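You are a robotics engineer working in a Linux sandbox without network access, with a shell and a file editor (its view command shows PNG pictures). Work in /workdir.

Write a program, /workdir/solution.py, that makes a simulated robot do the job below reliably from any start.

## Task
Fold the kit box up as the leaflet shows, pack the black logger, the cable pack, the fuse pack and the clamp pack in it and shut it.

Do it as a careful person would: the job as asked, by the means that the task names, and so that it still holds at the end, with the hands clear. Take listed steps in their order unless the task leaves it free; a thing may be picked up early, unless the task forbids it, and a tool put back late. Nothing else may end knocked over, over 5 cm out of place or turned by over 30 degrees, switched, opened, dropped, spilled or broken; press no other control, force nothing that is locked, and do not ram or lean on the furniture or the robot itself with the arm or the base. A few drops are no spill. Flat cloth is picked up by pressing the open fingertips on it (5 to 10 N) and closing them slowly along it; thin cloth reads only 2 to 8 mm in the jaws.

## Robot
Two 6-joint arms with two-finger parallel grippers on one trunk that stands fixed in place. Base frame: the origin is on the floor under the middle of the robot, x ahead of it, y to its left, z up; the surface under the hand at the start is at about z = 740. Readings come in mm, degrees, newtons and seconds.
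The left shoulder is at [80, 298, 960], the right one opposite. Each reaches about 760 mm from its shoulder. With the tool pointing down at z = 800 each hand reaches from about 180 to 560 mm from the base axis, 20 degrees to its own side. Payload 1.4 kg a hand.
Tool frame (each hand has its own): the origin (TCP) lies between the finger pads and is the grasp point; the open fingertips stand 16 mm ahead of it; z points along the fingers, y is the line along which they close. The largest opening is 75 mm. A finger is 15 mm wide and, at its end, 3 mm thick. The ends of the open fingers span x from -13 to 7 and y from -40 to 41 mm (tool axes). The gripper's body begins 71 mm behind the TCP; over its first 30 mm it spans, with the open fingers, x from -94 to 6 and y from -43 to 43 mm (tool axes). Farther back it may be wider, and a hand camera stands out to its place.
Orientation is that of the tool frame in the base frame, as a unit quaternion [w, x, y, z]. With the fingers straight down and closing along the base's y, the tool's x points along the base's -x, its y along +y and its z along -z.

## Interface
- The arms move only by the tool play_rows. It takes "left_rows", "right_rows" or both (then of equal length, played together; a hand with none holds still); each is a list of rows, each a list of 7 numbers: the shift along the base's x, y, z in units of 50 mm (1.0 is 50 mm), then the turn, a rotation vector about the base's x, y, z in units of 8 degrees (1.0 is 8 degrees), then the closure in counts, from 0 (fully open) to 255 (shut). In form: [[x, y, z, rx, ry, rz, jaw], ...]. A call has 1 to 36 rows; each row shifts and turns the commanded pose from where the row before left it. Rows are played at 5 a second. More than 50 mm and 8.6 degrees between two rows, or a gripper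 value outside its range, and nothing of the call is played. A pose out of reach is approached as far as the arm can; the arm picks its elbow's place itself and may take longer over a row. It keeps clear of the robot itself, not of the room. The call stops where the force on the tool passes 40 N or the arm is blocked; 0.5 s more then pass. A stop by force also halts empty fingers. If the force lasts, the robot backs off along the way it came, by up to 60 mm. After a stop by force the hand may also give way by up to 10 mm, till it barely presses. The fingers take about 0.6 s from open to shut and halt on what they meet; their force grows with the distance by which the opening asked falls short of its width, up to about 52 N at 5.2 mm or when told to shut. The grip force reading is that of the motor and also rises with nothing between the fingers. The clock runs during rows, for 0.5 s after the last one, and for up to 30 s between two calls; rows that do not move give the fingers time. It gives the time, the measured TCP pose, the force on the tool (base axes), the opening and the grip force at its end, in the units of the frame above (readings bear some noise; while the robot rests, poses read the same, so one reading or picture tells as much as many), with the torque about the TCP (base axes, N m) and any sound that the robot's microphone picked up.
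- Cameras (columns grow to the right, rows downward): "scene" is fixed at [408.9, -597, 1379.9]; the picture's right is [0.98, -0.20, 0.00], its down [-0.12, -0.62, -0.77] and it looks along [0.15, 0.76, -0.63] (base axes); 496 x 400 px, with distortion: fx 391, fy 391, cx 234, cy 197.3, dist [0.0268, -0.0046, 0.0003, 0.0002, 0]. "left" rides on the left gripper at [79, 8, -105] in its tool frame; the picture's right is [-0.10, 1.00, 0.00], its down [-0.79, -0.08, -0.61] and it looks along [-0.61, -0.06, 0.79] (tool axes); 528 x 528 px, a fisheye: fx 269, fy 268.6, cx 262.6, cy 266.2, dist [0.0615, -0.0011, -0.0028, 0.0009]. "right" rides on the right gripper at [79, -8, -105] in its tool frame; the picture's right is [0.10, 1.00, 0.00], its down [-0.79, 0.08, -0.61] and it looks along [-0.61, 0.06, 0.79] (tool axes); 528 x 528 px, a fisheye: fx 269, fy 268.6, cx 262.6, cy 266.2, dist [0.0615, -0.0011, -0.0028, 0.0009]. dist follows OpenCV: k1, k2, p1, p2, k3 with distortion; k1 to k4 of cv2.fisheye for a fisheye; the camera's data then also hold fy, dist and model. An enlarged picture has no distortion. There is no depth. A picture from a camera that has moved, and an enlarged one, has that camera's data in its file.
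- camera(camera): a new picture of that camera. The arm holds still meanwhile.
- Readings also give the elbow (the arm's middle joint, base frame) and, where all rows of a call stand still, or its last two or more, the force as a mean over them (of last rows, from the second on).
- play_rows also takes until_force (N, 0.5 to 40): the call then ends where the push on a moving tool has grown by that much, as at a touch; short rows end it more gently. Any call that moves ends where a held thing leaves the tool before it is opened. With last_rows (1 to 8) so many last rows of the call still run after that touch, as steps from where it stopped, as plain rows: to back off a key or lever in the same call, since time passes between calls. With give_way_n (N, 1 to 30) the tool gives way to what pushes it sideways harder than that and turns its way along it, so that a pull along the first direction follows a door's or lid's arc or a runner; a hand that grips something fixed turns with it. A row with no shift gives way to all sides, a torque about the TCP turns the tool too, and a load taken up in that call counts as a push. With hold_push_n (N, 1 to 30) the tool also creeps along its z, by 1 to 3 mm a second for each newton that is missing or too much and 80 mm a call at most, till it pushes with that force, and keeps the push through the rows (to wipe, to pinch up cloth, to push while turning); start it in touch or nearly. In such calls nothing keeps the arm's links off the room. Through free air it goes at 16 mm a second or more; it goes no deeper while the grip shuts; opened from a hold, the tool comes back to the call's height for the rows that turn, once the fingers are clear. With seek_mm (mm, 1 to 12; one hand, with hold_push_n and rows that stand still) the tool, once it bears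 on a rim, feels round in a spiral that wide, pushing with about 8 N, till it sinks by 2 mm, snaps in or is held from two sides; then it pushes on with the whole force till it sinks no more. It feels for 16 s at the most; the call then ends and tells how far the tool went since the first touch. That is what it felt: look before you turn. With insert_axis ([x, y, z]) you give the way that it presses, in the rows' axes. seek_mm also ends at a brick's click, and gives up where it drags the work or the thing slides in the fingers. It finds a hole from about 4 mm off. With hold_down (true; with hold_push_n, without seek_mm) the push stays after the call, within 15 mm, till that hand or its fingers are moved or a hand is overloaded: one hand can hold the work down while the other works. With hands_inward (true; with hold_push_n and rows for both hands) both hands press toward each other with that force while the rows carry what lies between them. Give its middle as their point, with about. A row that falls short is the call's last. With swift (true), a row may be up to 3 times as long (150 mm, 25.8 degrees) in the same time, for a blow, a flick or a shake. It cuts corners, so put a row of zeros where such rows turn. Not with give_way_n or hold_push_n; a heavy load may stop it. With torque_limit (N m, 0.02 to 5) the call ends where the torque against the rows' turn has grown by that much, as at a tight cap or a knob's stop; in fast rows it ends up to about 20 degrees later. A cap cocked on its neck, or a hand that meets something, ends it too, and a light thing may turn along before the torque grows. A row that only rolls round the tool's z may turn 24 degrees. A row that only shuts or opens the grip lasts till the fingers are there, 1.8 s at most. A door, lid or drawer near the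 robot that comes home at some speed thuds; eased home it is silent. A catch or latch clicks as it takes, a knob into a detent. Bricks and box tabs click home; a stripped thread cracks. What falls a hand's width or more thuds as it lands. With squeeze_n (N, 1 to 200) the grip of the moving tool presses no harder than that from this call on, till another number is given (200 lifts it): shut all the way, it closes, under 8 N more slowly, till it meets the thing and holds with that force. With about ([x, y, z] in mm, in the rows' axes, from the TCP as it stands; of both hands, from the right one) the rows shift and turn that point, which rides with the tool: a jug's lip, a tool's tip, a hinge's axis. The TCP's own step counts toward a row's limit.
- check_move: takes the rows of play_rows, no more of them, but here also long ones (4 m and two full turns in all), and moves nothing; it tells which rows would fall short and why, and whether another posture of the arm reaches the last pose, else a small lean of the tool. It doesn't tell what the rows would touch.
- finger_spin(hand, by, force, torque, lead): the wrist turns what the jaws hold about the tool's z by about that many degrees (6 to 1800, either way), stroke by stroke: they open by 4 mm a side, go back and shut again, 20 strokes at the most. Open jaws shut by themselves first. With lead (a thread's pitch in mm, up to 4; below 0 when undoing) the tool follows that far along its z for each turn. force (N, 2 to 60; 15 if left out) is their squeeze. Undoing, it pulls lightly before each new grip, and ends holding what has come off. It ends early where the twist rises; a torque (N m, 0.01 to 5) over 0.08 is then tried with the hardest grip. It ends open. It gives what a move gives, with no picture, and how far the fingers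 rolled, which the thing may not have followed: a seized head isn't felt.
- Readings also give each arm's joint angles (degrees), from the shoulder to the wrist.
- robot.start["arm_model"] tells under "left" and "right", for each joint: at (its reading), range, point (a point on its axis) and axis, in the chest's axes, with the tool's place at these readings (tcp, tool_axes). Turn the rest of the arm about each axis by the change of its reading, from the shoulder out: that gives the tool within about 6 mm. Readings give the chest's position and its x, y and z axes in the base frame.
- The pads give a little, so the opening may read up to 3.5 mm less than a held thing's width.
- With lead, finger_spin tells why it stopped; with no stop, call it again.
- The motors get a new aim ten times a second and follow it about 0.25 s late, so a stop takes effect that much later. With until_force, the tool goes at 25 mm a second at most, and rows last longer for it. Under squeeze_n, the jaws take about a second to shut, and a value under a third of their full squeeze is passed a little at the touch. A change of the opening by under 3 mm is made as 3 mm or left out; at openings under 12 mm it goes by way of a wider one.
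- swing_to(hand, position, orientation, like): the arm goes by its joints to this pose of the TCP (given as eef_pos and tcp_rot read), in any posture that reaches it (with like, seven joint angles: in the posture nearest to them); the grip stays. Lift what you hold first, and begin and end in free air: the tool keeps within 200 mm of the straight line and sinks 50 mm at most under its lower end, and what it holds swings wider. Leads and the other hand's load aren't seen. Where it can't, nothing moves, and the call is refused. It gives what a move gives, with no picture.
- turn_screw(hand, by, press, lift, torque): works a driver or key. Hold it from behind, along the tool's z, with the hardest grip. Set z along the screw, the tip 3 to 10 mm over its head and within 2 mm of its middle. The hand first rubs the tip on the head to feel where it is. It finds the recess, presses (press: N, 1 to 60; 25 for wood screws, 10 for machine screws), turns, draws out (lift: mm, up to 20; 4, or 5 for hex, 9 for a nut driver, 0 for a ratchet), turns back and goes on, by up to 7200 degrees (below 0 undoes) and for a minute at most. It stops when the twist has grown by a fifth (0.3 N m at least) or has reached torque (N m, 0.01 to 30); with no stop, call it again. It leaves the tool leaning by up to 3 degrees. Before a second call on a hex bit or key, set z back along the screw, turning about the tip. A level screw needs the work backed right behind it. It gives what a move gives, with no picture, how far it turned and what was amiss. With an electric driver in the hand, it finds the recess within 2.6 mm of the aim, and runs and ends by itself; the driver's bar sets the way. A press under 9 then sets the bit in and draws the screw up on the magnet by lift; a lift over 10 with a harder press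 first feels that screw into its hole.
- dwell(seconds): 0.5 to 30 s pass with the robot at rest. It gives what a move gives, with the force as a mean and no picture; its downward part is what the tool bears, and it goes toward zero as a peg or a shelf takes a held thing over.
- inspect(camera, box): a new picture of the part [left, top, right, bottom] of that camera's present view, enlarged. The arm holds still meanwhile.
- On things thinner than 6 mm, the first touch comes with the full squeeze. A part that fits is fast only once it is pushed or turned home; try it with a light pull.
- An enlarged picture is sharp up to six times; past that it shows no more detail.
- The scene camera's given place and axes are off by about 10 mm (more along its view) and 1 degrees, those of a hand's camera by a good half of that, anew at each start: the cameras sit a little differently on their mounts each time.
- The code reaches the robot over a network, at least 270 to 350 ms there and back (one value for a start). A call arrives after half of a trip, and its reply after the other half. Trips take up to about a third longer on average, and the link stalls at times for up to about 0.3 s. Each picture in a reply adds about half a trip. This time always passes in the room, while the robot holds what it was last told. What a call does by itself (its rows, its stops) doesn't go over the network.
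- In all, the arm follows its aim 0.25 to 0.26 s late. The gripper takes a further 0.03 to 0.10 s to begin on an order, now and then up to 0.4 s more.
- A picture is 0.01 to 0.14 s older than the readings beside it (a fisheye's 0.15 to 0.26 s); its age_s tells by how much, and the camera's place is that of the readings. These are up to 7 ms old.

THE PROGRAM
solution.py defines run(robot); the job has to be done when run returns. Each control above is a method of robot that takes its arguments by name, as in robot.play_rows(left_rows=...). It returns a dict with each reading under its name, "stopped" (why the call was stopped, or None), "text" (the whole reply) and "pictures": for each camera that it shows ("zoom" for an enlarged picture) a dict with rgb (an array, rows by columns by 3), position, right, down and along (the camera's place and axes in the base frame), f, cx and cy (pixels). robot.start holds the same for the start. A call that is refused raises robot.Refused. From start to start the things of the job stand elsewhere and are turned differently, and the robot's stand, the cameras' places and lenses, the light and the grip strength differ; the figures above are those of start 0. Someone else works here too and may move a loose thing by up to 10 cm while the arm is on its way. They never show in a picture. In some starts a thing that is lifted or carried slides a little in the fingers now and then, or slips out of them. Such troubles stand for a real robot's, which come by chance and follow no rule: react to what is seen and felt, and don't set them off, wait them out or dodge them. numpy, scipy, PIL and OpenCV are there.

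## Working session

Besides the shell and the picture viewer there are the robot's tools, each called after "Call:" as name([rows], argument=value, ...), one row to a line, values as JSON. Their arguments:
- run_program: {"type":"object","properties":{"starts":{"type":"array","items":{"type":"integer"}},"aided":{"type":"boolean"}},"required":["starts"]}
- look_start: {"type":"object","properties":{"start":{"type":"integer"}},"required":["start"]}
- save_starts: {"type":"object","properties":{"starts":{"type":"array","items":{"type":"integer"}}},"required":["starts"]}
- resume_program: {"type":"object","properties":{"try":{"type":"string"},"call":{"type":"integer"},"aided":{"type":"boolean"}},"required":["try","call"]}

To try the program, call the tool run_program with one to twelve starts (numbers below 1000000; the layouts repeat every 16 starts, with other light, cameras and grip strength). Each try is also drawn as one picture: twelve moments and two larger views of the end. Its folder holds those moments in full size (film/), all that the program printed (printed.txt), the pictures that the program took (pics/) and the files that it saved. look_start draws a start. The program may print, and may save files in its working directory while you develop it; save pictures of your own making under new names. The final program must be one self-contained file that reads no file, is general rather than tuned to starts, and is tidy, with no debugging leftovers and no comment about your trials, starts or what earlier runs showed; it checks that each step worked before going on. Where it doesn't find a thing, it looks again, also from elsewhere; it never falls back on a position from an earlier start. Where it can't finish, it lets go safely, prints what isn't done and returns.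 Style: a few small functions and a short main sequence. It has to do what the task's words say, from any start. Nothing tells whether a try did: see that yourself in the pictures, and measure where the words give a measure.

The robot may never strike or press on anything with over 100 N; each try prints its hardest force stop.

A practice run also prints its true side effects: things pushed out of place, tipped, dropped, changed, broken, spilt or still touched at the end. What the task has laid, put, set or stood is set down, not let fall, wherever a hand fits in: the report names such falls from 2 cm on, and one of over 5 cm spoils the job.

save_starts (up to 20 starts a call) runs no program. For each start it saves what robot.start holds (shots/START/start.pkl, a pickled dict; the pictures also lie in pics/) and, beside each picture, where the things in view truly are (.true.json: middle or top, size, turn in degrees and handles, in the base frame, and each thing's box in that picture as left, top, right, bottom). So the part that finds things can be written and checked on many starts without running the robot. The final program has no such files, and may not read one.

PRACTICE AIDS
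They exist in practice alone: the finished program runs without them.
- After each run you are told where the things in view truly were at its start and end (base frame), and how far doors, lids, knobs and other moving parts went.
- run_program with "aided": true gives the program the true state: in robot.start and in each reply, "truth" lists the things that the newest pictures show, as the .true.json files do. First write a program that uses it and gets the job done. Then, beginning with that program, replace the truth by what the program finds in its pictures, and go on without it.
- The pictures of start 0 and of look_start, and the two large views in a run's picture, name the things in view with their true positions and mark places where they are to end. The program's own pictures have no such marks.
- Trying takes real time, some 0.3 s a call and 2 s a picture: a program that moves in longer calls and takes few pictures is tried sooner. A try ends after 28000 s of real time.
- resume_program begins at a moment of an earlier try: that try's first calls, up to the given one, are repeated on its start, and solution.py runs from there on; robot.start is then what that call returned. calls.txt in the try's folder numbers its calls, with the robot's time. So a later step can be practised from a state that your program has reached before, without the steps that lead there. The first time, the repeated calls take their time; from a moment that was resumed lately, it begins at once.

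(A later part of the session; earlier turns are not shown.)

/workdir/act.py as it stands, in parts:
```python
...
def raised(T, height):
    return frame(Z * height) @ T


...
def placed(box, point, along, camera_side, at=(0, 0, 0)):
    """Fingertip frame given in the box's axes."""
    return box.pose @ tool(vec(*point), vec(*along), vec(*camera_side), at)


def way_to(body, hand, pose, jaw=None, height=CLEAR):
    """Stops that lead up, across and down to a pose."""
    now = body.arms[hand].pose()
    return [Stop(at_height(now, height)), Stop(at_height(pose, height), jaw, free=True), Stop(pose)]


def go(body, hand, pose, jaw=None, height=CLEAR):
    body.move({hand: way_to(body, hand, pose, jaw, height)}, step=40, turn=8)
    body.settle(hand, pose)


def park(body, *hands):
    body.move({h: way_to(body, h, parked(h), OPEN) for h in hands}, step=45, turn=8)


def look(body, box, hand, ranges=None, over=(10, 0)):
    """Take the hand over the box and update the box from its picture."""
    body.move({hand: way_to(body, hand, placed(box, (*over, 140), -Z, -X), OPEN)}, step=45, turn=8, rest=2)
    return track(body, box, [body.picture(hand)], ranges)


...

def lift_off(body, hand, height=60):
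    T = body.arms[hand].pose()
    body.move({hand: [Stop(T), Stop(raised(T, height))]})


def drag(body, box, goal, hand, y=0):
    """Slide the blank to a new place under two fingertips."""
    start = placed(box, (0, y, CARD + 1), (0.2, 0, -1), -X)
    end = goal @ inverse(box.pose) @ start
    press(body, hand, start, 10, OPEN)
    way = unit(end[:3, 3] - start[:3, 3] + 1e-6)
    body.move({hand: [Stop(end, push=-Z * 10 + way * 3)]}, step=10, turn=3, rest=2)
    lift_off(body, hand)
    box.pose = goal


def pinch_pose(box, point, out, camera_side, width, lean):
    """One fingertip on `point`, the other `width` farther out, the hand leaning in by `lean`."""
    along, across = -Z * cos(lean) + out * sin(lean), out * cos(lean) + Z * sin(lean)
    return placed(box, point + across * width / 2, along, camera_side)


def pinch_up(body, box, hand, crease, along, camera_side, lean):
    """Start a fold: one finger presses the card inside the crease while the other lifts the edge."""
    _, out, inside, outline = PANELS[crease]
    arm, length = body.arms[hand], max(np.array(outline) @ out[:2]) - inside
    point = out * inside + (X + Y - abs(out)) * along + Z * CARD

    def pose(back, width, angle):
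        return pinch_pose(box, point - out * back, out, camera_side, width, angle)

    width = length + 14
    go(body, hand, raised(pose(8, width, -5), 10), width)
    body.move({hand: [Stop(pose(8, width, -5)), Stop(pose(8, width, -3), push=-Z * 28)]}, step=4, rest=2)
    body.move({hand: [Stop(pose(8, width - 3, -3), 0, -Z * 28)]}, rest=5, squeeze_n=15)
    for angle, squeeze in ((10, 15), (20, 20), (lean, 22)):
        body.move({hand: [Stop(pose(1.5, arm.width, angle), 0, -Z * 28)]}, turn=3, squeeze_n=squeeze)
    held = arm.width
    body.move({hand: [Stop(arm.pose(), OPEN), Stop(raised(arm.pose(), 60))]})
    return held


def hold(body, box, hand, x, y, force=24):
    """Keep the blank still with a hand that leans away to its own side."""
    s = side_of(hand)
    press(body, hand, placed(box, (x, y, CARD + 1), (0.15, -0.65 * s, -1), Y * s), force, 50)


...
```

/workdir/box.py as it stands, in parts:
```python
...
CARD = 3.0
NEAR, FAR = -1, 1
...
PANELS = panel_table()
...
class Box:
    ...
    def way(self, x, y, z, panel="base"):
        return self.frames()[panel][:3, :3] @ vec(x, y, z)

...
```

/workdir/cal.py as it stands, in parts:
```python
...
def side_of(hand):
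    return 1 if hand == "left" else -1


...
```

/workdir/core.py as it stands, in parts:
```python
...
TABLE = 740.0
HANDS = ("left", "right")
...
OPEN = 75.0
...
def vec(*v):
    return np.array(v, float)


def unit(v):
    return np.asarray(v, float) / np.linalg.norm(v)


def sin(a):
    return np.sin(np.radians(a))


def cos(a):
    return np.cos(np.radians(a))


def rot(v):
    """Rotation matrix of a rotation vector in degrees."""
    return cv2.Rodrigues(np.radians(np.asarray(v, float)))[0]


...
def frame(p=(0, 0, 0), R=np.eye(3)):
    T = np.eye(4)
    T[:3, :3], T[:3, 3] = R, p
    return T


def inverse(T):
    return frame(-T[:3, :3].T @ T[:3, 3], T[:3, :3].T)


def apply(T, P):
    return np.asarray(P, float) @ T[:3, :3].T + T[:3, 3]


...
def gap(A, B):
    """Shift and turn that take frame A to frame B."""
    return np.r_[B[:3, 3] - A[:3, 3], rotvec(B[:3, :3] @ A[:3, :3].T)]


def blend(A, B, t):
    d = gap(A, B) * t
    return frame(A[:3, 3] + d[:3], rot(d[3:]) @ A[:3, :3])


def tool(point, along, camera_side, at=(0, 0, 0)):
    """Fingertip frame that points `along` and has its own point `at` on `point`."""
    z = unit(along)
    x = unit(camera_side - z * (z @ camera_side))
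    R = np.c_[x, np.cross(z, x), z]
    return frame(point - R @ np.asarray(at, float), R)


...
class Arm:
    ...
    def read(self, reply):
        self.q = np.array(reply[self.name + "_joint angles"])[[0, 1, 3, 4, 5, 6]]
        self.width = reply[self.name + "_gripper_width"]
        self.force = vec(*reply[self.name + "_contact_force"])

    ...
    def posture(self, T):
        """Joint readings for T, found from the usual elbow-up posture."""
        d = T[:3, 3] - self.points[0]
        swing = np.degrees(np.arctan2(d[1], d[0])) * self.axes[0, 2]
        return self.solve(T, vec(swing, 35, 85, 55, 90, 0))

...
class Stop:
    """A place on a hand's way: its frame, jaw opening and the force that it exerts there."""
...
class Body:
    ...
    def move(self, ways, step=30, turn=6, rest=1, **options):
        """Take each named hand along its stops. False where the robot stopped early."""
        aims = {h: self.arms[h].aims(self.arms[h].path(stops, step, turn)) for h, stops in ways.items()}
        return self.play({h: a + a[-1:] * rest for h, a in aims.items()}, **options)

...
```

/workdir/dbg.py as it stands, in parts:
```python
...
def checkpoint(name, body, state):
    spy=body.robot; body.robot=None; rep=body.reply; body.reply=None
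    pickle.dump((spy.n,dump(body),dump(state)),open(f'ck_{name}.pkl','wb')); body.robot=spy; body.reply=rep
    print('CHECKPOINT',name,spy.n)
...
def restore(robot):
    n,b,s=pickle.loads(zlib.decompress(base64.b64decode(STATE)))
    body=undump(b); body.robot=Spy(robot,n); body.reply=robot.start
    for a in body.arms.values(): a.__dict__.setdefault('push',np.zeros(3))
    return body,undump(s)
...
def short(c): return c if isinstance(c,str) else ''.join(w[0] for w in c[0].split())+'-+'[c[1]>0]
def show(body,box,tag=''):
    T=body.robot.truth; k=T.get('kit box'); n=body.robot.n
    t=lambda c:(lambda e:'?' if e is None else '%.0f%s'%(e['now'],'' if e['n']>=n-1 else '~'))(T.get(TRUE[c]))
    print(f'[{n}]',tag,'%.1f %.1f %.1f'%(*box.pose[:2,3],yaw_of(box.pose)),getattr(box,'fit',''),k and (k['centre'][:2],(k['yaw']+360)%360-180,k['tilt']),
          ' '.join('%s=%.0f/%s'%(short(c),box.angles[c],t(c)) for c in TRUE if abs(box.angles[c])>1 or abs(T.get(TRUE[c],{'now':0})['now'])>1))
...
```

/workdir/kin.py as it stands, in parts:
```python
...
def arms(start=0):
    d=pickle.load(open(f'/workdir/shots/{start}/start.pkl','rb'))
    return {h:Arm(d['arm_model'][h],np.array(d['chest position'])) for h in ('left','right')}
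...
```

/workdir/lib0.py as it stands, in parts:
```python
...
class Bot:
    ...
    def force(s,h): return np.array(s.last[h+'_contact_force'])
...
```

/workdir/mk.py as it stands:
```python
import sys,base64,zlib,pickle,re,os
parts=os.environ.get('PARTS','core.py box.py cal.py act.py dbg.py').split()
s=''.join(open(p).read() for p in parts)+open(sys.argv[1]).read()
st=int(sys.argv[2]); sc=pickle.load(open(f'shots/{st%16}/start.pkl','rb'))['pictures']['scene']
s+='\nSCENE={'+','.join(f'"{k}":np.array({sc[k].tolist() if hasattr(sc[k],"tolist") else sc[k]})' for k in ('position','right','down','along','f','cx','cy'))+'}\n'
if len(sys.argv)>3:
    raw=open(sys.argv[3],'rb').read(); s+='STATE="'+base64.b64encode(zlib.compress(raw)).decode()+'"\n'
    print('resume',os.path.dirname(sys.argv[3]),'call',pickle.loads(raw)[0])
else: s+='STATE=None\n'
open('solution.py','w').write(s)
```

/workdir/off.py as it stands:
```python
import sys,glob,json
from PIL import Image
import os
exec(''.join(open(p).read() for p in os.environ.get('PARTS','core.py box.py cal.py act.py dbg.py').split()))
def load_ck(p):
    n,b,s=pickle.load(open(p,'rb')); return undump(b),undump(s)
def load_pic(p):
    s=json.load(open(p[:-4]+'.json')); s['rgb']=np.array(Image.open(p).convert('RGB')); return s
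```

Call:
resume_program(try="022_start13", call=27)

```text
start 13: the program ran to its end; ended at 131 s after 40 calls; force stops 0; side effects: none; picture: runs/024_start13/film.png
truly, at the start (base frame, mm): kit box middle [443.0, 120.0, 741.0], turned -173.0 degrees; black logger middle [343.0, -296.0, 749.0], turned 59.0 degrees; kit box inside top [443.0, 119.0, 743.0], turned -173.0 degrees; cable pack middle [537.0, -328.0, 749.0], turned 2.0 degrees; fuse pack middle [352.0, 429.0, 748.0], turned 20.0 degrees; clamp pack middle [482.0, 400.0, 749.0], turned -171.0 degrees; kit box right front ear middle [315.0, 218.0, 741.0], turned to -0.0 degrees (shut 90.0, open 0.0); kit box right side middle [328.0, 107.0, 741.0], turned to 0.0 degrees (shut 90.0, open 0.0); kit box right back ear middle [341.0, -3.0, 741.0], turned to 0.0 degrees (shut 90.0, open 0.0); kit box right lid wing middle [364.0, -111.0, 741.0], turned to 0.0 degrees (shut 90.0, open 0.0); kit box front wall middle [430.0, 231.0, 741.0], turned to -0.0 degrees (shut 90.0, open 0.0); kit box wall top middle [427.0, 258.0, 741.0], turned to -0.0 degrees (shut 90.0, open 0.0); kit box inner wall middle [423.0, 286.0, 741.0], turned to -0.0 degrees (shut 90.0, open 0.0); kit box back wall middle [456.0, 10.0, 741.0], turned to -0.0 degrees (shut 90.0, open 0.0); kit box lid middle [468.0, -96.0, 741.0], turned to 0.0 degrees (shut 90.0, open 0.0); kit box lid flap middle [480.0, -196.0, 741.0], turned to 0.0 degrees (shut 90.0, open 0.0)
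truly, at the end (base frame, mm): kit box middle [426.0, 105.0, 741.0], turned -172.0 degrees; black logger middle [343.0, -296.0, 749.0], turned 59.0 degrees; kit box inside top [427.0, 103.0, 743.0], turned -172.0 degrees; cable pack middle [537.0, -328.0, 749.0], turned 2.0 degrees; fuse pack middle [352.0, 429.0, 748.0], turned 20.0 degrees; clamp pack middle [482.0, 400.0, 749.0], turned -171.0 degrees; kit box left side middle [542.0, 120.0, 742.0], turned to 0.2 degrees (shut 90.0, open 0.0); kit box back wall middle [441.0, -6.0, 742.0], turned to 0.0 degrees (shut 90.0, open 0.0); kit box front wall middle [411.0, 215.0, 742.0], turned to 0.2 degrees (shut 90.0, open 0.0); kit box right side middle [311.0, 89.0, 742.0], turned to 0.2 degrees (shut 90.0, open 0.0); kit box wall top middle [408.0, 243.0, 742.0], turned to 0.0 degrees (shut 90.0, open 0.0); kit box left back ear middle [556.0, 11.0, 742.0], turned to 0.2 degrees (shut 90.0, open 0.0); kit box left front ear middle [526.0, 232.0, 742.0], turned to 0.0 degrees (shut 90.0, open 0.0); kit box right back ear middle [327.0, -21.0, 742.0], turned to 0.2 degrees (shut 90.0, open 0.0); kit box inner wall middle [404.0, 270.0, 742.0], turned to 0.0 degrees (shut 90.0, open 0.0); kit box right front ear middle [296.0, 200.0, 742.0], turned to 0.0 degrees (shut 90.0, open 0.0)
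truly, parts that move: kit box right front ear turns from 90 (shut) to 0 (open) degrees: -0 at the start, -0 to -0 on the way, 0 at the end; kit box right side turns from 90 (shut) to 0 (open) degrees: 0 at the start, 0 to 0.2 on the way, 0.2 at the end; kit box right back ear turns from 90 (shut) to 0 (open) degrees: 0 at the start, 0 to 0.2 on the way, 0.2 at the end; kit box right lid wing turns from 90 (shut) to 0 (open) degrees: 0 at the start, 0 to 0 on the way, 0 at the end; kit box front wall turns from 90 (shut) to 0 (open) degrees: -0 at the start, -0 to 0.2 on the way, 0.2 at the end; kit box wall top turns from 90 (shut) to 0 (open) degrees: -0 at the start, -0 to -0 on the way, 0 at the end; kit box inner wall turns from 90 (shut) to 0 (open) degrees: -0 at the start, -0 to -0 on the way, 0 at the end; kit box back wall turns from 90 (shut) to 0 (open) degrees: -0 at the start, -0 to -0 on the way, 0 at the end
[29] look 438.5 125.0 7.3 (199, 219) None 
pressed left tip [439.6 125.3   5.5] z [0.19, 0.02, -0.98] lag [0.2 2.8 1.3 0.2 0.7 0.1] F [0.9 0.2 6.5] w 74.9
end left tip [426.6 124.3   6.7] z [0.25, 0.03, -0.97] lag [ 0.7 -0.4  2.3  1.3 -0.1  1. ] F [ 4.5 -1.3  4.2] w 75.0
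  miss [-18.1   0.7  -2.7  -0.2   3.4  -0.3]
[38] (6, 0, (-30, 0, 0)) 432.4 127.4 8.1 (187, 204) None 
pressed left tip [431.5 126.4   5.9] z [0.19, 0.02, -0.98] lag [0.2 3.  0.9 0.3 0.7 0.6] F [-0.4  0.5  6.8] w 75.0
end left tip [410.8 126.9   6.2] z [0.23, 0.03, -0.97] lag [ 1.   0.5  2.5  3.5 -0.6  0.7] F [ 5.4 -0.2  5.1] w 75.0
  miss [-8.4  0.4 -2.2 -0.1  1.9 -0.2]
[45] (6, 4, (-30, 0, 0)) 421.5 127.8 8.6 (181, 194) None 
pressed left tip [421.5 127.3   4.9] z [0.19, 0.03, -0.98] lag [ 0.1  4.3  2.2  0.7  1.2 -0.1] F [ 0.2 -1.1 13.3] w 74.8
end left tip [422.5 136.3   8.1] z [0.2, -0.04, -0.98] lag [-1.5  1.5  2.5  0.2  2.4 -2. ] F [ 1.1 -5.7  9.5] w 74.6
  miss [-1.  21.4 -4.1  3.8  0.6  0.7]
[51] (12, 0, (0, 30, 0)) 421.8 133.1 8.6 (206, 231) None 
pressed left tip [422.2 133.2   4.4] z [0.19, 0.03, -0.98] lag [ 0.1  4.1  2.4  0.7  1.  -0.1] F [ 1.5 -0.8 13. ] w 75.0
end left tip [423.3 103.3   6. ] z [0.19, 0.04, -0.98] lag [ 1.7  3.6  0.6 -2.1 -2.3  1.5] F [-2.7  5.6 10.4] w 74.6
  miss [-1.5 -0.2 -2.  -0.7  0.   0. ]
[58] (12, 6, (0, -30, 0)) 423.1 110.7 8.5 (184, 200) None 
pressed left tip [423.1 109.8   5.2] z [0.2, 0.03, -0.98] lag [ 0.   4.1  1.6  0.8  0.9 -0.1] F [ 0.3  1.  11.6] w 75.0
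end left tip [416.2 109.1   4.7] z [0.17, -0.02, -0.98] lag [ 0.2  4.   1.7 -2.1 -0.1 -2.6] F [-0.9 -2.4 17.4] w 74.9
  miss [ 6.9  1.6 -0.7  0.3 -1.4 -1.5]
[67] (10, 0, (0, 0, -15)) 423.2 111.1 8.5 (197, 216) None
```

```bash
cd /workdir && python3 - <<'E'
s=open('act.py').read()
i=s.index('def drag('); j=s.index('def pinch_pose(')
s=s[:i]+'''def reaching(body, hand, point, lean):
    """Fingertip frame on a point, with the hand leaning toward its shoulder."""
    out = unit((point - body.arms[hand].points[0]) * [1, 1, 0])
    return tool(point, out * sin(lean) - Z * cos(lean), -out)


def drag(body, box, goal):
    """Slide the flat blank to a new place under the fingertips of both hands."""
    spots = {"left": (-40, 112, CARD + 1), "right": (-40, -215, CARD + 1)}

    def pose(hand, t):
        return reaching(body, hand, apply(blend(box.pose, goal, t), spots[hand]), 15)

    body.move({h: way_to(body, h, raised(pose(h, 0), 8), 0) for h in HANDS}, step=40, turn=8)
    body.move({h: [Stop(pose(h, 0)), Stop(pose(h, 0), push=-Z * 9)] for h in HANDS}, step=4)
    ways = {h: pose(h, 1)[:3, 3] - pose(h, 0)[:3, 3] for h in HANDS}
    count = int(max(np.linalg.norm(w) for w in ways.values()) / 7) + 2
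    body.move({h: [Stop(pose(h, t), push=-Z * 9 + 5 * w / (np.linalg.norm(w) + 2)) for t in np.linspace(0, 1.05, count)]
               for h, w in ways.items()}, rest=2)
    lift_off(body, *HANDS)
    box.pose = goal


'''+s[j:]
s=s.replace('''def lift_off(body, hand, height=60):
    T = body.arms[hand].pose()
    body.move({hand: [Stop(T), Stop(raised(T, height))]})
''','''def lift_off(body, *hands):
    poses = {h: body.arms[h].pose() for h in hands}
    body.move({h: [Stop(T), Stop(raised(T, 60))] for h, T in poses.items()})
''')
i=s.index('    width = length + 14'); j=s.index('def hold(')
s=s[:i]+'''    width, push = length + 14, -Z * P
    go(body, hand, raised(pose(8, width, -5), 10), width)
    def tell(tag):
        T=inverse(box.pose)@arm.pose(); s=np.sign(T[:3,1]@out)
        A,B=apply(T,(0,-s*arm.width/2,0)),apply(T,(0,s*arm.width/2,0))
        print('  %s A %.1f %.1f B %.1f %.1f w %.1f F %.0f %.0f g %.0f'%(tag,A@out-inside,A[2],B@out-inside,B[2],arm.width,arm.force@box.way(*out),arm.force[2],body.reply[hand+'_grip_force']),end=' |')
    body.move({hand: [Stop(pose(8, width, -5)), Stop(pose(8, width, -3), push=push)]}, step=4, rest=2); tell('dn')
    push = push - box.way(*out) * H
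    body.move({hand: [Stop(pose(8, width - 3, -3), 0, push)]}, rest=5, squeeze_n=SQ); tell('sq')
    for angle, squeeze in ((10, SQ), (20, SQ+4), (lean, SQ+6)):
        body.move({hand: [Stop(pose(1.5, arm.width, angle), 0, push)]}, turn=3, squeeze_n=squeeze); tell(angle)
    held = arm.width
    body.move({hand: [Stop(arm.pose(), OPEN), Stop(raised(arm.pose(), 60))]})
    return held


'''+s[j:]
s=s.replace('camera_side, lean):','camera_side, lean, P=20, H=3, SQ=15):')
open('act.py','w').write(s)
E
cat > e13.py <<'E'
def run(robot):
    body,box=restore(robot); L,R=body.arms['left'],body.arms['right']
    goal=frame((375,130,TABLE))
    for i in range(3):
        look(body,box,'left'); show(body,box,'look'); d=gap(box.pose,goal)
        if np.linalg.norm(d[:2])<8 and abs(d[5])<2: break
        drag(body,box,goal); park(body,'right')
    checkpoint('placed',body,box)
    for c,hand,along,cam,P in ((('side',FAR),'left',20,Y,20),(('side',NEAR),'left',20,Y,20),('inner','left',0,-X,16),('flap','right',0,-X,16),(('wing',FAR),'right',-232,-Y,16),(('wing',NEAR),'right',-232,-Y,16)):
        if c=='flap': park(body,'left'); look(body,box,'right',over=(10,-120))
        pinch_up(body,box,hand,c,along,cam,40,P); print()
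        look(body,box,hand,{c:(0,60)},over=(10,0 if hand=='left' else -120)); show(body,box,'pinched')
E
python3 mk.py e13.py 13 runs/022_start13/ck_cal.pkl
```

```text
resume runs/022_start13 call 27
```

Call:
resume_program(try="022_start13", call=27, aided=true)

```text
start 13: the program ran to its end; ended at 265 s after 94 calls; force stops 1, the hardest at 40 N; side effects: none; picture: runs/025_start13/film.png
truly, at the start (base frame, mm): kit box middle [443.0, 120.0, 741.0], turned -173.0 degrees; black logger middle [343.0, -296.0, 749.0], turned 59.0 degrees; kit box inside top [443.0, 119.0, 743.0], turned -173.0 degrees; cable pack middle [537.0, -328.0, 749.0], turned 2.0 degrees; fuse pack middle [352.0, 429.0, 748.0], turned 20.0 degrees; clamp pack middle [482.0, 400.0, 749.0], turned -171.0 degrees; kit box right front ear middle [315.0, 218.0, 741.0], turned to -0.0 degrees (shut 90.0, open 0.0); kit box right side middle [328.0, 107.0, 741.0], turned to 0.0 degrees (shut 90.0, open 0.0); kit box right back ear middle [341.0, -3.0, 741.0], turned to 0.0 degrees (shut 90.0, open 0.0); kit box right lid wing middle [364.0, -111.0, 741.0], turned to 0.0 degrees (shut 90.0, open 0.0); kit box front wall middle [430.0, 231.0, 741.0], turned to -0.0 degrees (shut 90.0, open 0.0); kit box wall top middle [427.0, 258.0, 741.0], turned to -0.0 degrees (shut 90.0, open 0.0); kit box inner wall middle [423.0, 286.0, 741.0], turned to -0.0 degrees (shut 90.0, open 0.0); kit box back wall middle [456.0, 10.0, 741.0], turned to -0.0 degrees (shut 90.0, open 0.0); kit box lid middle [468.0, -96.0, 741.0], turned to 0.0 degrees (shut 90.0, open 0.0); kit box lid flap middle [480.0, -196.0, 741.0], turned to 0.0 degrees (shut 90.0, open 0.0)
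truly, at the end (base frame, mm): kit box middle [380.0, 133.0, 742.0], turned -179.0 degrees; black logger middle [343.0, -296.0, 749.0], turned 59.0 degrees; kit box inside top [380.0, 131.0, 743.0], turned -179.0 degrees; cable pack middle [537.0, -328.0, 749.0], turned 2.0 degrees; fuse pack middle [352.0, 429.0, 748.0], turned 20.0 degrees; clamp pack middle [482.0, 400.0, 749.0], turned -171.0 degrees; kit box back wall middle [383.0, 21.0, 742.0], turned to -0.0 degrees (shut 90.0, open 0.0); kit box lid middle [385.0, -85.0, 741.0], turned to 0.0 degrees (shut 90.0, open 0.0); kit box left back ear middle [498.0, 25.0, 742.0], turned to 0.1 degrees (shut 90.0, open 0.0); kit box right back ear middle [268.0, 19.0, 749.0], turned to 0.1 degrees (shut 90.0, open 0.0); kit box left lid wing middle [491.0, -85.0, 742.0], turned to 0.3 degrees (shut 90.0, open 0.0); kit box right lid wing middle [280.0, -91.0, 746.0], turned to 14.4 degrees (shut 90.0, open 0.0); kit box left side middle [496.0, 135.0, 742.0], turned to 1.3 degrees (shut 90.0, open 0.0); kit box right front ear middle [262.0, 242.0, 749.0], turned to 0.1 degrees (shut 90.0, open 0.0); kit box right side middle [265.0, 130.0, 749.0], turned to 17.9 degrees (shut 90.0, open 0.0); kit box inner wall middle [376.0, 298.0, 747.0], turned to 13.9 degrees (shut 90.0, open 0.0)
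truly, parts that move: kit box right front ear turns from 90 (shut) to 0 (open) degrees: -0 at the start, -0 to 0.1 on the way, 0.1 at the end; kit box right side turns from 90 (shut) to 0 (open) degrees: 0 at the start, 0 to 45 on the way, 17.9 at the end; kit box right back ear turns from 90 (shut) to 0 (open) degrees: 0 at the start, 0 to 0.2 on the way, 0.1 at the end; kit box right lid wing turns from 90 (shut) to 0 (open) degrees: 0 at the start, 0 to 46 on the way, 14.4 at the end; kit box front wall turns from 90 (shut) to 0 (open) degrees: -0 at the start, -0.3 to 0.2 on the way, -0.1 at the end; kit box wall top turns from 90 (shut) to 0 (open) degrees: -0 at the start, -0.5 to 6.6 on the way, -0.4 at the end; kit box inner wall turns from 90 (shut) to 0 (open) degrees: -0 at the start, -0.1 to 38.5 on the way, 13.9 at the end; kit box back wall turns from 90 (shut) to 0 (open) degrees: -0 at the start, -0.1 to 0.2 on the way, -0 at the end
[29] look 438.5 125.0 7.3 (199, 219) ([443.0, 120.0], 7.0, 0) 
[36] look 388.5 131.2 4.2 (201, 253) ([393.0, 127.0], 4.0, 0) 
[43] look 382.2 131.1 2.6 (196, 246) ([387.0, 127.0], 2.0, 0) 
CHECKPOINT placed 48
  dn A -9.3 3.8 B 54.2 1.1 w 63.6 F 0 15 g 0 |  sq A -3.2 2.5 B 51.9 -0.3 w 55.2 F 2 18 g 10 |  10 A -5.6 2.1 B 48.1 11.0 w 54.5 F 6 16 g 13 |  20 A -2.0 4.0 B 20.9 11.6 w 24.1 F 3 15 g 0 |  40 A -5.4 1.2 B -5.4 1.2 w 0.0 F -2 21 g 38 |
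[60] pinched 377.9 131.5 2.6 (191, 225) ([382.0, 126.0], 2.0, 0) s+=1/1
  dn A -5.9 4.1 B 56.3 0.7 w 62.3 F 6 19 g 0 |  sq A -4.0 5.0 B 49.5 1.7 w 53.6 F 2 12 g 11 |  10 A -3.3 4.3 B 48.7 12.7 w 52.6 F 6 16 g 13 |  20 A 3.7 4.7 B 46.3 20.4 w 45.4 F 6 15 g 16 |  40 A 3.1 5.2 B 36.8 34.4 w 44.5 F 6 16 g 17 |
[72] pinched 377.9 132.4 2.6 (183, 235) ([382.0, 126.0], 2.0, 0) s-=14/18 s+=1/1
  dn A -7.8 4.3 B 56.0 1.3 w 63.8 F -1 9 g 0 |  sq A -1.4 2.4 B 48.8 0.3 w 50.3 F 5 16 g 7 |  10 A -0.5 2.8 B 47.9 10.8 w 49.1 F 3 16 g 11 |  20 A 3.3 4.5 B 44.2 19.3 w 43.5 F 4 14 g 16 |  40 A 5.7 10.2 B 33.2 34.4 w 36.7 F 4 14 g 14 |
[84] pinched 377.3 132.8 2.5 (174, 212) ([382.0, 129.0], 2.0, 0) inner=13/14 s-=15/18 s+=1/1
  dn A -8.8 3.0 B 47.9 0.3 w 56.8 F -1 15 g 0 |  sq A -1.6 2.9 B 42.1 0.5 w 43.8 F 3 12 g 9 |  10 A 4.4 3.1 B 40.3 9.3 w 36.4 F 4 15 g 10 |  20 A 2.5 4.1 B 36.5 16.9 w 36.3 F 5 15 g 16 |  40 A 8.1 4.8 B 8.1 4.8 w 0.0 F 5 10 g 22 |
[97] pinched 377.0 135.0 2.3 (161, 209) ([382.0, 130.0], 2.0, 0) inner=17/14 flap=5/6~ s-=15/18 s+=1/1
TEXT 102 ['stopped in row 5 (right hand): the force on the tool passed its limit at 40 N (the readings are from after the stop); the commanded pose is now the measured one'] []
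  dn A -3.7 6.0 B 52.0 2.6 w 55.9 F -2 2 g 0 |  sq A -0.4 4.1 B 40.4 2.5 w 40.9 F 6 14 g 12 |  10 A -0.5 4.2 B 39.4 11.2 w 40.5 F 5 14 g 10 |  20 A 3.9 4.1 B 19.9 9.7 w 16.9 F 2 14 g 0 |  40 A 2.4 2.2 B 2.4 2.2 w 0.0 F 0 15 g 30 |
[109] pinched 375.5 135.7 1.5 (152, 180) ([381.0, 131.0], 1.0, 0) inner=17/14 flap=5/6~ s-=15/18 s+=1/1
  dn A -7.1 3.8 B 48.5 0.8 w 55.7 F 4 17 g 0 |  sq A -2.8 4.9 B 38.8 2.6 w 41.6 F 2 10 g 9 |  10 A -0.8 4.1 B 38.9 11.0 w 40.3 F 5 16 g 10 |  20 A 1.4 4.5 B 36.5 17.7 w 37.5 F 6 14 g 15 |  40 A 4.2 8.7 B 28.5 30.2 w 32.5 F 6 16 g 18 |
[121] pinched 377.8 137.7 1.8 (143, 214) ([380.0, 133.0], 1.0, 0) inner=19/14 flap=6/6~ s-=15/18 w-=17/14 s+=1/1
```

```bash
cd /workdir && python3 - <<'E'
s=open('act.py').read()
i=s.index('def pinch_up('); j=s.index('def hold(')
s=s[:i]+'''def pinch_up(body, box, hand, crease, along, camera_side, lean, P=22, H=8, SQ=18, back=16):
    """Start a fold: one finger presses the card inside the crease while the other lifts the edge."""
    _, out, inside, outline = PANELS[crease]
    arm, length = body.arms[hand], max(np.array(outline) @ out[:2]) - inside
    point = out * inside + (X + Y - abs(out)) * along + Z * CARD

    def pose(back, width, angle):
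        return pinch_pose(box, point - out * back, out, camera_side, width, angle)

    def tell(tag):
        T=inverse(box.pose)@arm.pose(); s=np.sign(T[:3,1]@out)
        A,B=apply(T,(0,-s*arm.width/2,0)),apply(T,(0,s*arm.width/2,0))
        print('%s A %.1f %.1f B %.1f %.1f w %.1f F %.0f %.0f g %.0f'%(tag,A@out-inside,A[2],B@out-inside,B[2],arm.width,arm.force@box.way(*out),arm.force[2],body.reply[hand+'_grip_force']),end='|')
    width, push = length + back + 6, -Z * P
    go(body, hand, raised(pose(back, width, -5), 10), width)
    body.move({hand: [Stop(pose(back, width, -5))] + [Stop(pose(back, width, -3), push=push * k) for k in (.2,.5,.8,1)]}, step=4); tell('dn')
    push = push - box.way(*out) * H
    body.move({hand: [Stop(pose(back, width - 6, -3), 0, push)]}, rest=4, squeeze_n=SQ); tell('sq')
    for angle, squeeze in ((15, SQ), (lean, SQ+3)):
        body.move({hand: [Stop(pose(max(arm.width - length, 0), arm.width, angle), 0, push)]}, turn=3, squeeze_n=squeeze); tell(angle)
    held = arm.width
    body.move({hand: [Stop(arm.pose(), OPEN), Stop(raised(arm.pose(), 60))]})
    return held


'''+s[j:]
open('act.py','w').write(s)
E
cat > e13.py <<'E'
def run(robot):
    body,box=restore(robot); L,R=body.arms['left'],body.arms['right']
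    for c,hand,along,cam in ((('side',FAR),'left',20,Y),(('side',NEAR),'left',20,Y),('inner','left',0,-X),('flap','right',0,-X),(('wing',FAR),'right',-232,-Y),(('wing',NEAR),'right',-232,-Y)):
        if c=='flap': park(body,'left')
        if c in ('flap',('side',FAR)): look(body,box,hand,over=(10,0 if hand=='left' else -120))
        pinch_up(body,box,hand,c,along,cam,32); print()
        look(body,box,hand,{c:(0,60)},over=(10,0 if hand=='left' else -120)); print(short(c),'%.0f'%box.angles[c],box.pose[:2,3],box.fit)
    show(body,box)
E
python3 mk.py e13.py 13 runs/025_start13/ck_placed.pkl
```

```text
resume runs/025_start13 call 48
```

Call:
resume_program(try="025_start13", call=48, aided=true)

```text
start 13: the program ran to its end; ended at 255 s after 65 calls; force stops 0; side effects: none; picture: runs/026_start13/film.png
truly, at the start (base frame, mm): kit box middle [443.0, 120.0, 741.0], turned -173.0 degrees; black logger middle [343.0, -296.0, 749.0], turned 59.0 degrees; kit box inside top [443.0, 119.0, 743.0], turned -173.0 degrees; cable pack middle [537.0, -328.0, 749.0], turned 2.0 degrees; fuse pack middle [352.0, 429.0, 748.0], turned 20.0 degrees; clamp pack middle [482.0, 400.0, 749.0], turned -171.0 degrees; kit box right front ear middle [315.0, 218.0, 741.0], turned to -0.0 degrees (shut 90.0, open 0.0); kit box right side middle [328.0, 107.0, 741.0], turned to 0.0 degrees (shut 90.0, open 0.0); kit box right back ear middle [341.0, -3.0, 741.0], turned to 0.0 degrees (shut 90.0, open 0.0); kit box right lid wing middle [364.0, -111.0, 741.0], turned to 0.0 degrees (shut 90.0, open 0.0); kit box front wall middle [430.0, 231.0, 741.0], turned to -0.0 degrees (shut 90.0, open 0.0); kit box wall top middle [427.0, 258.0, 741.0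], turned to -0.0 degrees (shut 90.0, open 0.0); kit box inner wall middle [423.0, 286.0, 741.0], turned to -0.0 degrees (shut 90.0, open 0.0); kit box back wall middle [456.0, 10.0, 741.0], turned to -0.0 degrees (shut 90.0, open 0.0); kit box lid middle [468.0, -96.0, 741.0], turned to 0.0 degrees (shut 90.0, open 0.0); kit box lid flap middle [480.0, -196.0, 741.0], turned to 0.0 degrees (shut 90.0, open 0.0)
truly, at the end (base frame, mm): kit box middle [403.0, 124.0, 742.0], turned 180.0 degrees; black logger middle [343.0, -296.0, 749.0], turned 59.0 degrees; kit box inside top [403.0, 122.0, 743.0], turned 180.0 degrees; cable pack middle [537.0, -328.0, 749.0], turned 2.0 degrees; fuse pack middle [352.0, 429.0, 748.0], turned 20.0 degrees; clamp pack middle [482.0, 400.0, 749.0], turned -171.0 degrees; kit box back wall middle [402.0, 13.0, 742.0], turned to -0.1 degrees (shut 90.0, open 0.0); kit box lid middle [402.0, -93.0, 741.0], turned to 0.1 degrees (shut 90.0, open 0.0); kit box right back ear middle [286.0, 13.0, 742.0], turned to 0.4 degrees (shut 90.0, open 0.0); kit box left back ear middle [518.0, 13.0, 743.0], turned to 0.1 degrees (shut 90.0, open 0.0); kit box right lid wing middle [296.0, -96.0, 745.0], turned to 10.6 degrees (shut 90.0, open 0.0); kit box left lid wing middle [508.0, -97.0, 744.0], turned to 6.3 degrees (shut 90.0, open 0.0); kit box right side middle [287.0, 124.0, 742.0], turned to 0.3 degrees (shut 90.0, open 0.0); kit box left side middle [519.0, 124.0, 743.0], turned to 3.8 degrees (shut 90.0, open 0.0); kit box right front ear middle [287.0, 237.0, 742.0], turned to 0.2 degrees (shut 90.0, open 0.0); kit box inner wall middle [403.0, 290.0, 745.0], turned to 7.9 degrees (shut 90.0, open 0.0)
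truly, parts that move: kit box right front ear turns from 90 (shut) to 0 (open) degrees: -0 at the start, -0 to 0.3 on the way, 0.2 at the end; kit box right side turns from 90 (shut) to 0 (open) degrees: 0 at the start, 0 to 15.3 on the way, 0.3 at the end; kit box right back ear turns from 90 (shut) to 0 (open) degrees: 0 at the start, 0 to 0.5 on the way, 0.4 at the end; kit box right lid wing turns from 90 (shut) to 0 (open) degrees: 0 at the start, 0 to 32.6 on the way, 10.6 at the end; kit box front wall turns from 90 (shut) to 0 (open) degrees: -0 at the start, -0.3 to 0.4 on the way, -0 at the end; kit box wall top turns from 90 (shut) to 0 (open) degrees: -0 at the start, -0.5 to 6 on the way, -0.5 at the end; kit box inner wall turns from 90 (shut) to 0 (open) degrees: -0 at the start, -0 to 27.9 on the way, 7.9 at the end; kit box back wall turns from 90 (shut) to 0 (open) degrees: -0 at the start, -0.1 to 0.1 on the way, -0.1 at the end
dn A -16.7 1.0 B 54.5 -2.9 w 71.3 F -1 23 g 0|sq A -16.8 1.9 B 44.8 -1.4 w 61.7 F 8 18 g 14|15 A -28.4 1.8 B 27.7 13.5 w 57.3 F 7 20 g 14|32 A -24.8 1.4 B -16.3 5.5 w 9.4 F -2 22 g 0|
s+ 3 [363.1 134.1] (163, 183)
dn A -16.1 3.5 B 55.8 -1.1 w 72.0 F 5 22 g 0|sq A -19.4 4.4 B 46.6 -0.1 w 66.2 F 9 18 g 15|15 A -28.4 4.0 B 23.3 13.9 w 52.6 F 7 16 g 9|32 A -21.7 3.7 B -21.7 3.7 w 0.0 F 4 14 g 0|
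s- 18 [396.9 132.3] (181, 251)
dn A -15.1 1.4 B 59.7 -0.5 w 74.8 F -3 22 g 0|sq A -13.0 3.1 B 45.7 0.5 w 58.7 F 7 14 g 9|15 A -14.8 2.8 B 32.9 13.3 w 48.9 F 6 16 g 14|32 A -12.5 4.0 B 25.6 25.0 w 43.5 F 4 19 g 21|
inner 7 [397.  118.8] (150, 195)
dn A -15.0 2.0 B 49.4 -0.9 w 64.5 F -2 23 g 0|sq A -13.8 1.8 B 40.7 -0.6 w 54.5 F 9 19 g 15|15 A -19.8 2.8 B 30.8 14.3 w 51.9 F 6 19 g 10|32 A -10.1 3.7 B -10.1 3.7 w 0.0 F 3 14 g 0|
flap 4 [394.2 128.2] (176, 211)
dn A -17.4 2.7 B 45.2 -0.9 w 62.7 F -2 22 g 0|sq A -16.7 1.8 B 39.8 -0.9 w 56.6 F 9 19 g 15|15 A -21.5 2.1 B 30.1 14.6 w 53.1 F 7 19 g 11|32 A -15.9 0.9 B -15.9 0.9 w 0.0 F 2 16 g 19|
w+ 7 [382.1 127.1] (153, 169)
dn A -14.3 2.8 B 48.3 -1.1 w 62.7 F 4 24 g 0|sq A -15.6 3.7 B 41.0 -0.4 w 56.7 F 12 10 g 16|15 A -22.6 3.9 B 26.6 15.1 w 50.5 F 8 17 g 10|32 A -12.2 4.5 B 18.9 22.7 w 36.0 F 7 17 g 20|
w- 11 [398.2 128.3] (214, 240)
[113]  398.2 128.3 0.7 (214, 240) ([403.0, 124.0], 0.0, 0) inner=10/8 flap=5/5~ s-=16/0 w-=11/11 s+=5/4 w+=7/6
```

```bash
cd /workdir && python3 - <<'E'
s=open('act.py').read()
i=s.index('def pinch_pose(')
open('pinch_old.py','w').write(s[i:])
s=s[:i]+'''def hold(body, box, hand, x, y, force=24, lean=40):
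    """Keep the blank still with a hand that leans away to its own side."""
    s = side_of(hand)
    pose = placed(box, (x, y, CARD + 1), (0.1, -sin(lean) * s, -cos(lean)), Y * s, (6, 0, 0))
    go(body, hand, raised(pose, 8), 30)
    body.move({hand: [Stop(pose)] + [Stop(pose, push=-Z * force * k) for k in (0.2, 0.5, 0.8, 1)]}, step=4)
    return Stop(pose, push=-Z * force)


def fold_stops(box, hand, crease, along, force, shove, lean=36, tilt=6):
    """The way of a hand whose outer finger takes a flat panel's edge up and over."""
    _, out, inside, outline = PANELS[crease]
    length = max(np.array(outline) @ out[:2]) - inside
    hinge = out * inside + (X + Y - abs(out)) * along + Z * CARD / 2
    away = Y * side_of(hand)
    R = rot(np.cross(Z, out) * tilt) @ rot(np.cross(Z, away) * lean) @ tool(0 * Z, -Z, away)[:3, :3]

    def stop(angle, beyond=0.0, share=1.0):
        width = np.interp(angle, (20, 70), (60, 24))
        steep = max(angle, 90)
        tip = hinge + (out * cos(angle) + Z * sin(angle)) * length + out * beyond
        tip = tip - (out * cos(steep) + Z * sin(steep)) * np.interp(angle, (25, 80), (0.5, 11))
        tip = tip + (out * sin(steep) - Z * cos(steep)) * 1.5 * sin(angle)
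        need = force * min(1, angle / 8)
        inward = min(shove, force / max(sin(angle), 1e-3)) if angle < 90 else need * sin(angle)
        up = max(0, need - inward * sin(angle)) if angle < 90 else need * cos(angle)
        grip = vec(6, np.sign(R[:, 1] @ out) * width / 2, 0)
        return Stop(box.pose @ frame(tip - R @ grip, R), width, box.way(*(Z * up - out * inward)) * share)

    return stop


def fold(body, box, hand, holder, crease, along, force=5.5, shove=15, **kw):
    other = HANDS[hand == "left"]
    stop = fold_stops(box, hand, crease, along, force, shove, **kw)
    def tell(tag):
        arm=body.arms[hand]; out,inside=PANELS[crease][1:3]
        T=inverse(box.pose)@arm.pose(); s=np.sign(T[:3,1]@out); B=apply(T,(6,s*arm.width/2,0)); o=body.arms[other]
        print('%s B %.1f %.1f F %.0f %.0f H %.1f %.0f %.0f'%(tag,B@out-inside,B[2],arm.force@box.way(*out),arm.force[2],(o.pose()-holder.pose)[:3,3]@box.way(*out),o.force@box.way(*out),o.force[2]),end='|')
    def both(stops, **options):
        against = [Stop(holder.pose, push=holder.push - 0.5 * s.push * [1, 1, 0]) for s in stops]
        return body.move({hand: stops, other: against}, **options)

    landing = stop(0, 6, 0)
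    go(body, hand, raised(landing.pose, 8), landing.jaw)
    body.move({hand: [landing, Stop(landing.pose, push=-Z * 4)]}, step=4); tell('dn')
    both([Stop(stop(0, 6 - 6 * k).pose, push=stop(0).push * k - Z * 4) for k in (0.2, 0.4, 0.6, 0.8, 1)], rest=2); tell('in')
    both([stop(a) for a in np.arange(0, 41, 4)]); tell('40')
    both([stop(a) for a in np.arange(48, 153, 8)], rest=3); tell('top')
    both([stop(a, 0, 0) for a in (135, 120, 105, 90, 75)] + [stop(70, 6, 0)], rest=0)
    print()
'''
open('act.py','w').write(s)
E
cat > a12.py <<'E'
exec(open('off.py').read())
body,box=load_ck('runs/025_start13/ck_placed.pkl')
for a in body.arms.values(): a.offsets*=0
for x,y in ((370,130),(415,130),(370,90),(415,90)):
  box.pose=frame((x,y,TABLE)); print(x,y)
  for hand,c,along in (('left',('side',FAR),35),('left',('side',NEAR),35),('right',('wing',FAR),-255),('right',('wing',NEAR),-255)):
    arm=body.arms[hand]; st=fold_stops(box,hand,c,along,5,15); o=[]
    for a in (0,40,90,150):
        q,e=arm.posture(st(a).pose); o.append('%s %.0f'%(np.round(q).astype(int).tolist(),e))
    print('  ',short(c),o[0],o[1],o[3])
E
python3 a12.py; python3 -c "
exec(open('/workdir/off.py').read())
body,box=load_ck('/workdir/runs/025_start13/ck_placed.pkl');print(body.arms['left'].limits.T)"
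```

```text
370 130
   s+ [9, 52, 83, 45, 54, -79] 0 [9, 48, 83, 49, 54, -79] 0 [10, 38, 104, 36, 54, -77] 0
   s- [21, 10, 160, -9, 59, -66] 0 [20, 1, 157, 2, 59, -66] 0 [16, 15, 144, 5, 57, -71] 0
   w+ [14, 50, 86, 39, 54, -72] 0 [14, 47, 86, 43, 54, -72] 0 [16, 39, 103, 32, 54, -70] 0
   w- [29, 14, 155, -13, 62, -57] 0 [29, 8, 153, -5, 62, -57] 0 [24, 17, 143, -1, 60, -62] 0
415 130
   s+ [8, 62, 62, 56, 54, -80] 0 [8, 59, 63, 59, 54, -80] 0 [9, 46, 89, 44, 54, -79] 0
   s- [17, 17, 149, -3, 57, -70] 0 [17, 10, 147, 6, 57, -70] 0 [13, 22, 133, 10, 56, -74] 0
   w+ [13, 60, 67, 50, 54, -74] 0 [13, 57, 67, 53, 54, -74] 0 [14, 47, 87, 41, 54, -72] 0
   w- [24, 20, 144, -6, 60, -62] 0 [24, 15, 143, 1, 60, -62] 0 [21, 24, 132, 5, 59, -66] 0
370 90
   s+ [14, 52, 82, 42, 54, -73] 0 [14, 49, 82, 45, 54, -73] 0 [16, 38, 103, 32, 54, -70] 0
   s- [31, 13, 157, -15, 63, -55] 0 [31, 4, 155, -4, 62, -55] 0 [24, 17, 142, 0, 60, -62] 0
   w+ [9, 49, 87, 42, 54, -79] 0 [9, 46, 87, 46, 54, -79] 0 [10, 39, 104, 36, 54, -77] 0
   w- [19, 12, 157, -8, 58, -67] 0 [19, 5, 155, 1, 58, -67] 0 [16, 15, 144, 4, 57, -71] 0
415 90
   s+ [13, 63, 61, 53, 54, -74] 0 [13, 59, 61, 56, 54, -74] 0 [14, 46, 88, 41, 54, -72] 0
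   s- [26, 18, 147, -8, 60, -60] 0 [25, 12, 145, 1, 60, -61] 0 [21, 23, 131, 6, 59, -66] 0
   w+ [8, 59, 69, 52, 54, -80] 0 [8, 56, 68, 55, 54, -80] 0 [9, 47, 89, 44, 54, -79] 0
   w- [16, 18, 146, -1, 57, -71] 0 [16, 13, 145, 6, 57, -71] 0 [13, 22, 133, 9, 56, -74] 0
[[-145.5  -85.5    4.5  -85.5    4.5 -115.5]
 [ 170.5  115.5  172.5   85.5  175.5  115.5]]
```

```bash
cd /workdir && cat > e14.py <<'E'
def run(robot):
    body,box=restore(robot); L,R=body.arms['left'],body.arms['right']
    look(body,box,'left')
    for s in (FAR,NEAR):
        park(body,'left')
        H=hold(body,box,'right',-30*s,-35)
        fold(body,box,'left',H,('side',s),35)
        park(body,'left'); lift_off(body,'right'); park(body,'right')
        look(body,box,'left',{('side',s):(0,100)}); show(body,box)
    checkpoint('sides',body,box)
E
python3 mk.py e14.py 13 runs/025_start13/ck_placed.pkl
```

```text
resume runs/025_start13 call 48
```

Call:
resume_program(try="025_start13", call=48, aided=true)

```text
start 13: the program ran to its end; ended at 207 s after 41 calls; force stops 0; side effects: none; picture: runs/027_start13/film.png
truly, at the start (base frame, mm): kit box middle [443.0, 120.0, 741.0], turned -173.0 degrees; black logger middle [343.0, -296.0, 749.0], turned 59.0 degrees; kit box inside top [443.0, 119.0, 743.0], turned -173.0 degrees; cable pack middle [537.0, -328.0, 749.0], turned 2.0 degrees; fuse pack middle [352.0, 429.0, 748.0], turned 20.0 degrees; clamp pack middle [482.0, 400.0, 749.0], turned -171.0 degrees; kit box right front ear middle [315.0, 218.0, 741.0], turned to -0.0 degrees (shut 90.0, open 0.0); kit box right side middle [328.0, 107.0, 741.0], turned to 0.0 degrees (shut 90.0, open 0.0); kit box right back ear middle [341.0, -3.0, 741.0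], turned to 0.0 degrees (shut 90.0, open 0.0); kit box right lid wing middle [364.0, -111.0, 741.0], turned to 0.0 degrees (shut 90.0, open 0.0); kit box front wall middle [430.0, 231.0, 741.0], turned to -0.0 degrees (shut 90.0, open 0.0); kit box wall top middle [427.0, 258.0, 741.0], turned to -0.0 degrees (shut 90.0, open 0.0); kit box inner wall middle [423.0, 286.0, 741.0], turned to -0.0 degrees (shut 90.0, open 0.0); kit box back wall middle [456.0, 10.0, 741.0], turned to -0.0 degrees (shut 90.0, open 0.0); kit box lid middle [468.0, -96.0, 741.0], turned to 0.0 degrees (shut 90.0, open 0.0); kit box lid flap middle [480.0, -196.0, 741.0], turned to 0.0 degrees (shut 90.0, open 0.0)
truly, at the end (base frame, mm): kit box middle [389.0, 130.0, 741.0], turned -179.0 degrees; black logger middle [343.0, -296.0, 749.0], turned 59.0 degrees; kit box inside top [389.0, 128.0, 743.0], turned -179.0 degrees; cable pack middle [537.0, -328.0, 749.0], turned 2.0 degrees; fuse pack middle [352.0, 429.0, 748.0], turned 20.0 degrees; clamp pack middle [482.0, 400.0, 749.0], turned -171.0 degrees; kit box left side middle [505.0, 132.0, 742.0], turned to 0.1 degrees (shut 90.0, open 0.0); kit box back wall middle [390.0, 19.0, 742.0], turned to 0.1 degrees (shut 90.0, open 0.0); kit box front wall middle [387.0, 241.0, 742.0], turned to 0.2 degrees (shut 90.0, open 0.0); kit box right side middle [273.0, 129.0, 742.0], turned to 0.8 degrees (shut 90.0, open 0.0); kit box left back ear middle [506.0, 21.0, 742.0], turned to 0.1 degrees (shut 90.0, open 0.0); kit box wall top middle [387.0, 269.0, 742.0], turned to 0.3 degrees (shut 90.0, open 0.0); kit box left front ear middle [503.0, 244.0, 742.0], turned to 0.0 degrees (shut 90.0, open 0.0); kit box right back ear middle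 [274.0, 18.0, 742.0], turned to 0.1 degrees (shut 90.0, open 0.0); kit box inner wall middle [387.0, 297.0, 742.0], turned to -0.0 degrees (shut 90.0, open 0.0); kit box right front ear middle [271.0, 241.0, 742.0], turned to 0.2 degrees (shut 90.0, open 0.0)
truly, parts that move: kit box right front ear turns from 90 (shut) to 0 (open) degrees: -0 at the start, -0 to 0.2 on the way, 0.2 at the end; kit box right side turns from 90 (shut) to 0 (open) degrees: 0 at the start, 0 to 1.7 on the way, 0.8 at the end; kit box right back ear turns from 90 (shut) to 0 (open) degrees: 0 at the start, 0 to 0.1 on the way, 0.1 at the end; kit box right lid wing turns from 90 (shut) to 0 (open) degrees: 0 at the start, 0 to 0.2 on the way, 0.2 at the end; kit box front wall turns from 90 (shut) to 0 (open) degrees: -0 at the start, -0 to 0.4 on the way, 0.2 at the end; kit box wall top turns from 90 (shut) to 0 (open) degrees: -0 at the start, -0 to 0.3 on the way, 0.3 at the end; kit box inner wall turns from 90 (shut) to 0 (open) degrees: -0 at the start, -0 to -0 on the way, -0 at the end; kit box back wall turns from 90 (shut) to 0 (open) degrees: -0 at the start, -0 to 0.2 on the way, 0.1 at the end
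dn B 56.2 1.8 F -1 5 H -5.8 -1 25|in B 47.5 1.3 F 10 5 H -0.1 -7 27|40 B -21.4 15.3 F 4 -1 H -3.6 -4 26|top B -63.6 4.3 F 2 7 H -5.6 -1 25|
[69]  380.7 133.3 2.6 (186, 238) ([385.0, 128.0], 2.0, 0) 
TEXT 75 ['stopped in row 7 (right hand): the arm was blocked (hand on something outside); the commanded pose is now the measured one'] []
dn B 59.9 0.2 F 0 2 H 1.3 -0 3|TEXT 81 ['stopped in row 7 (right hand): the arm was blocked (hand on something outside); the commanded pose is now the measured one'] []
in B 48.2 1.9 F -0 -1 H 2.3 -0 7|TEXT 82 ['stopped in row 6 (right hand): the arm was blocked (hand on something outside); the commanded pose is now the measured one'] []
40 B 47.2 3.2 F 1 0 H 2.1 -1 6|TEXT 83 ['stopped in row 7 (right hand): the arm was blocked (hand on something outside); the commanded pose is now the measured one'] []
top B -24.6 53.7 F -1 -0 H 1.0 0 7|TEXT 84 ['stopped in row 8 (right hand): the arm was blocked (hand on something outside); the commanded pose is now the measured one'] []

[89]  385.6 134.6 1.2 (181, 218) ([389.0, 130.0], 1.0, 0) s-=-1/1
CHECKPOINT sides 89
```

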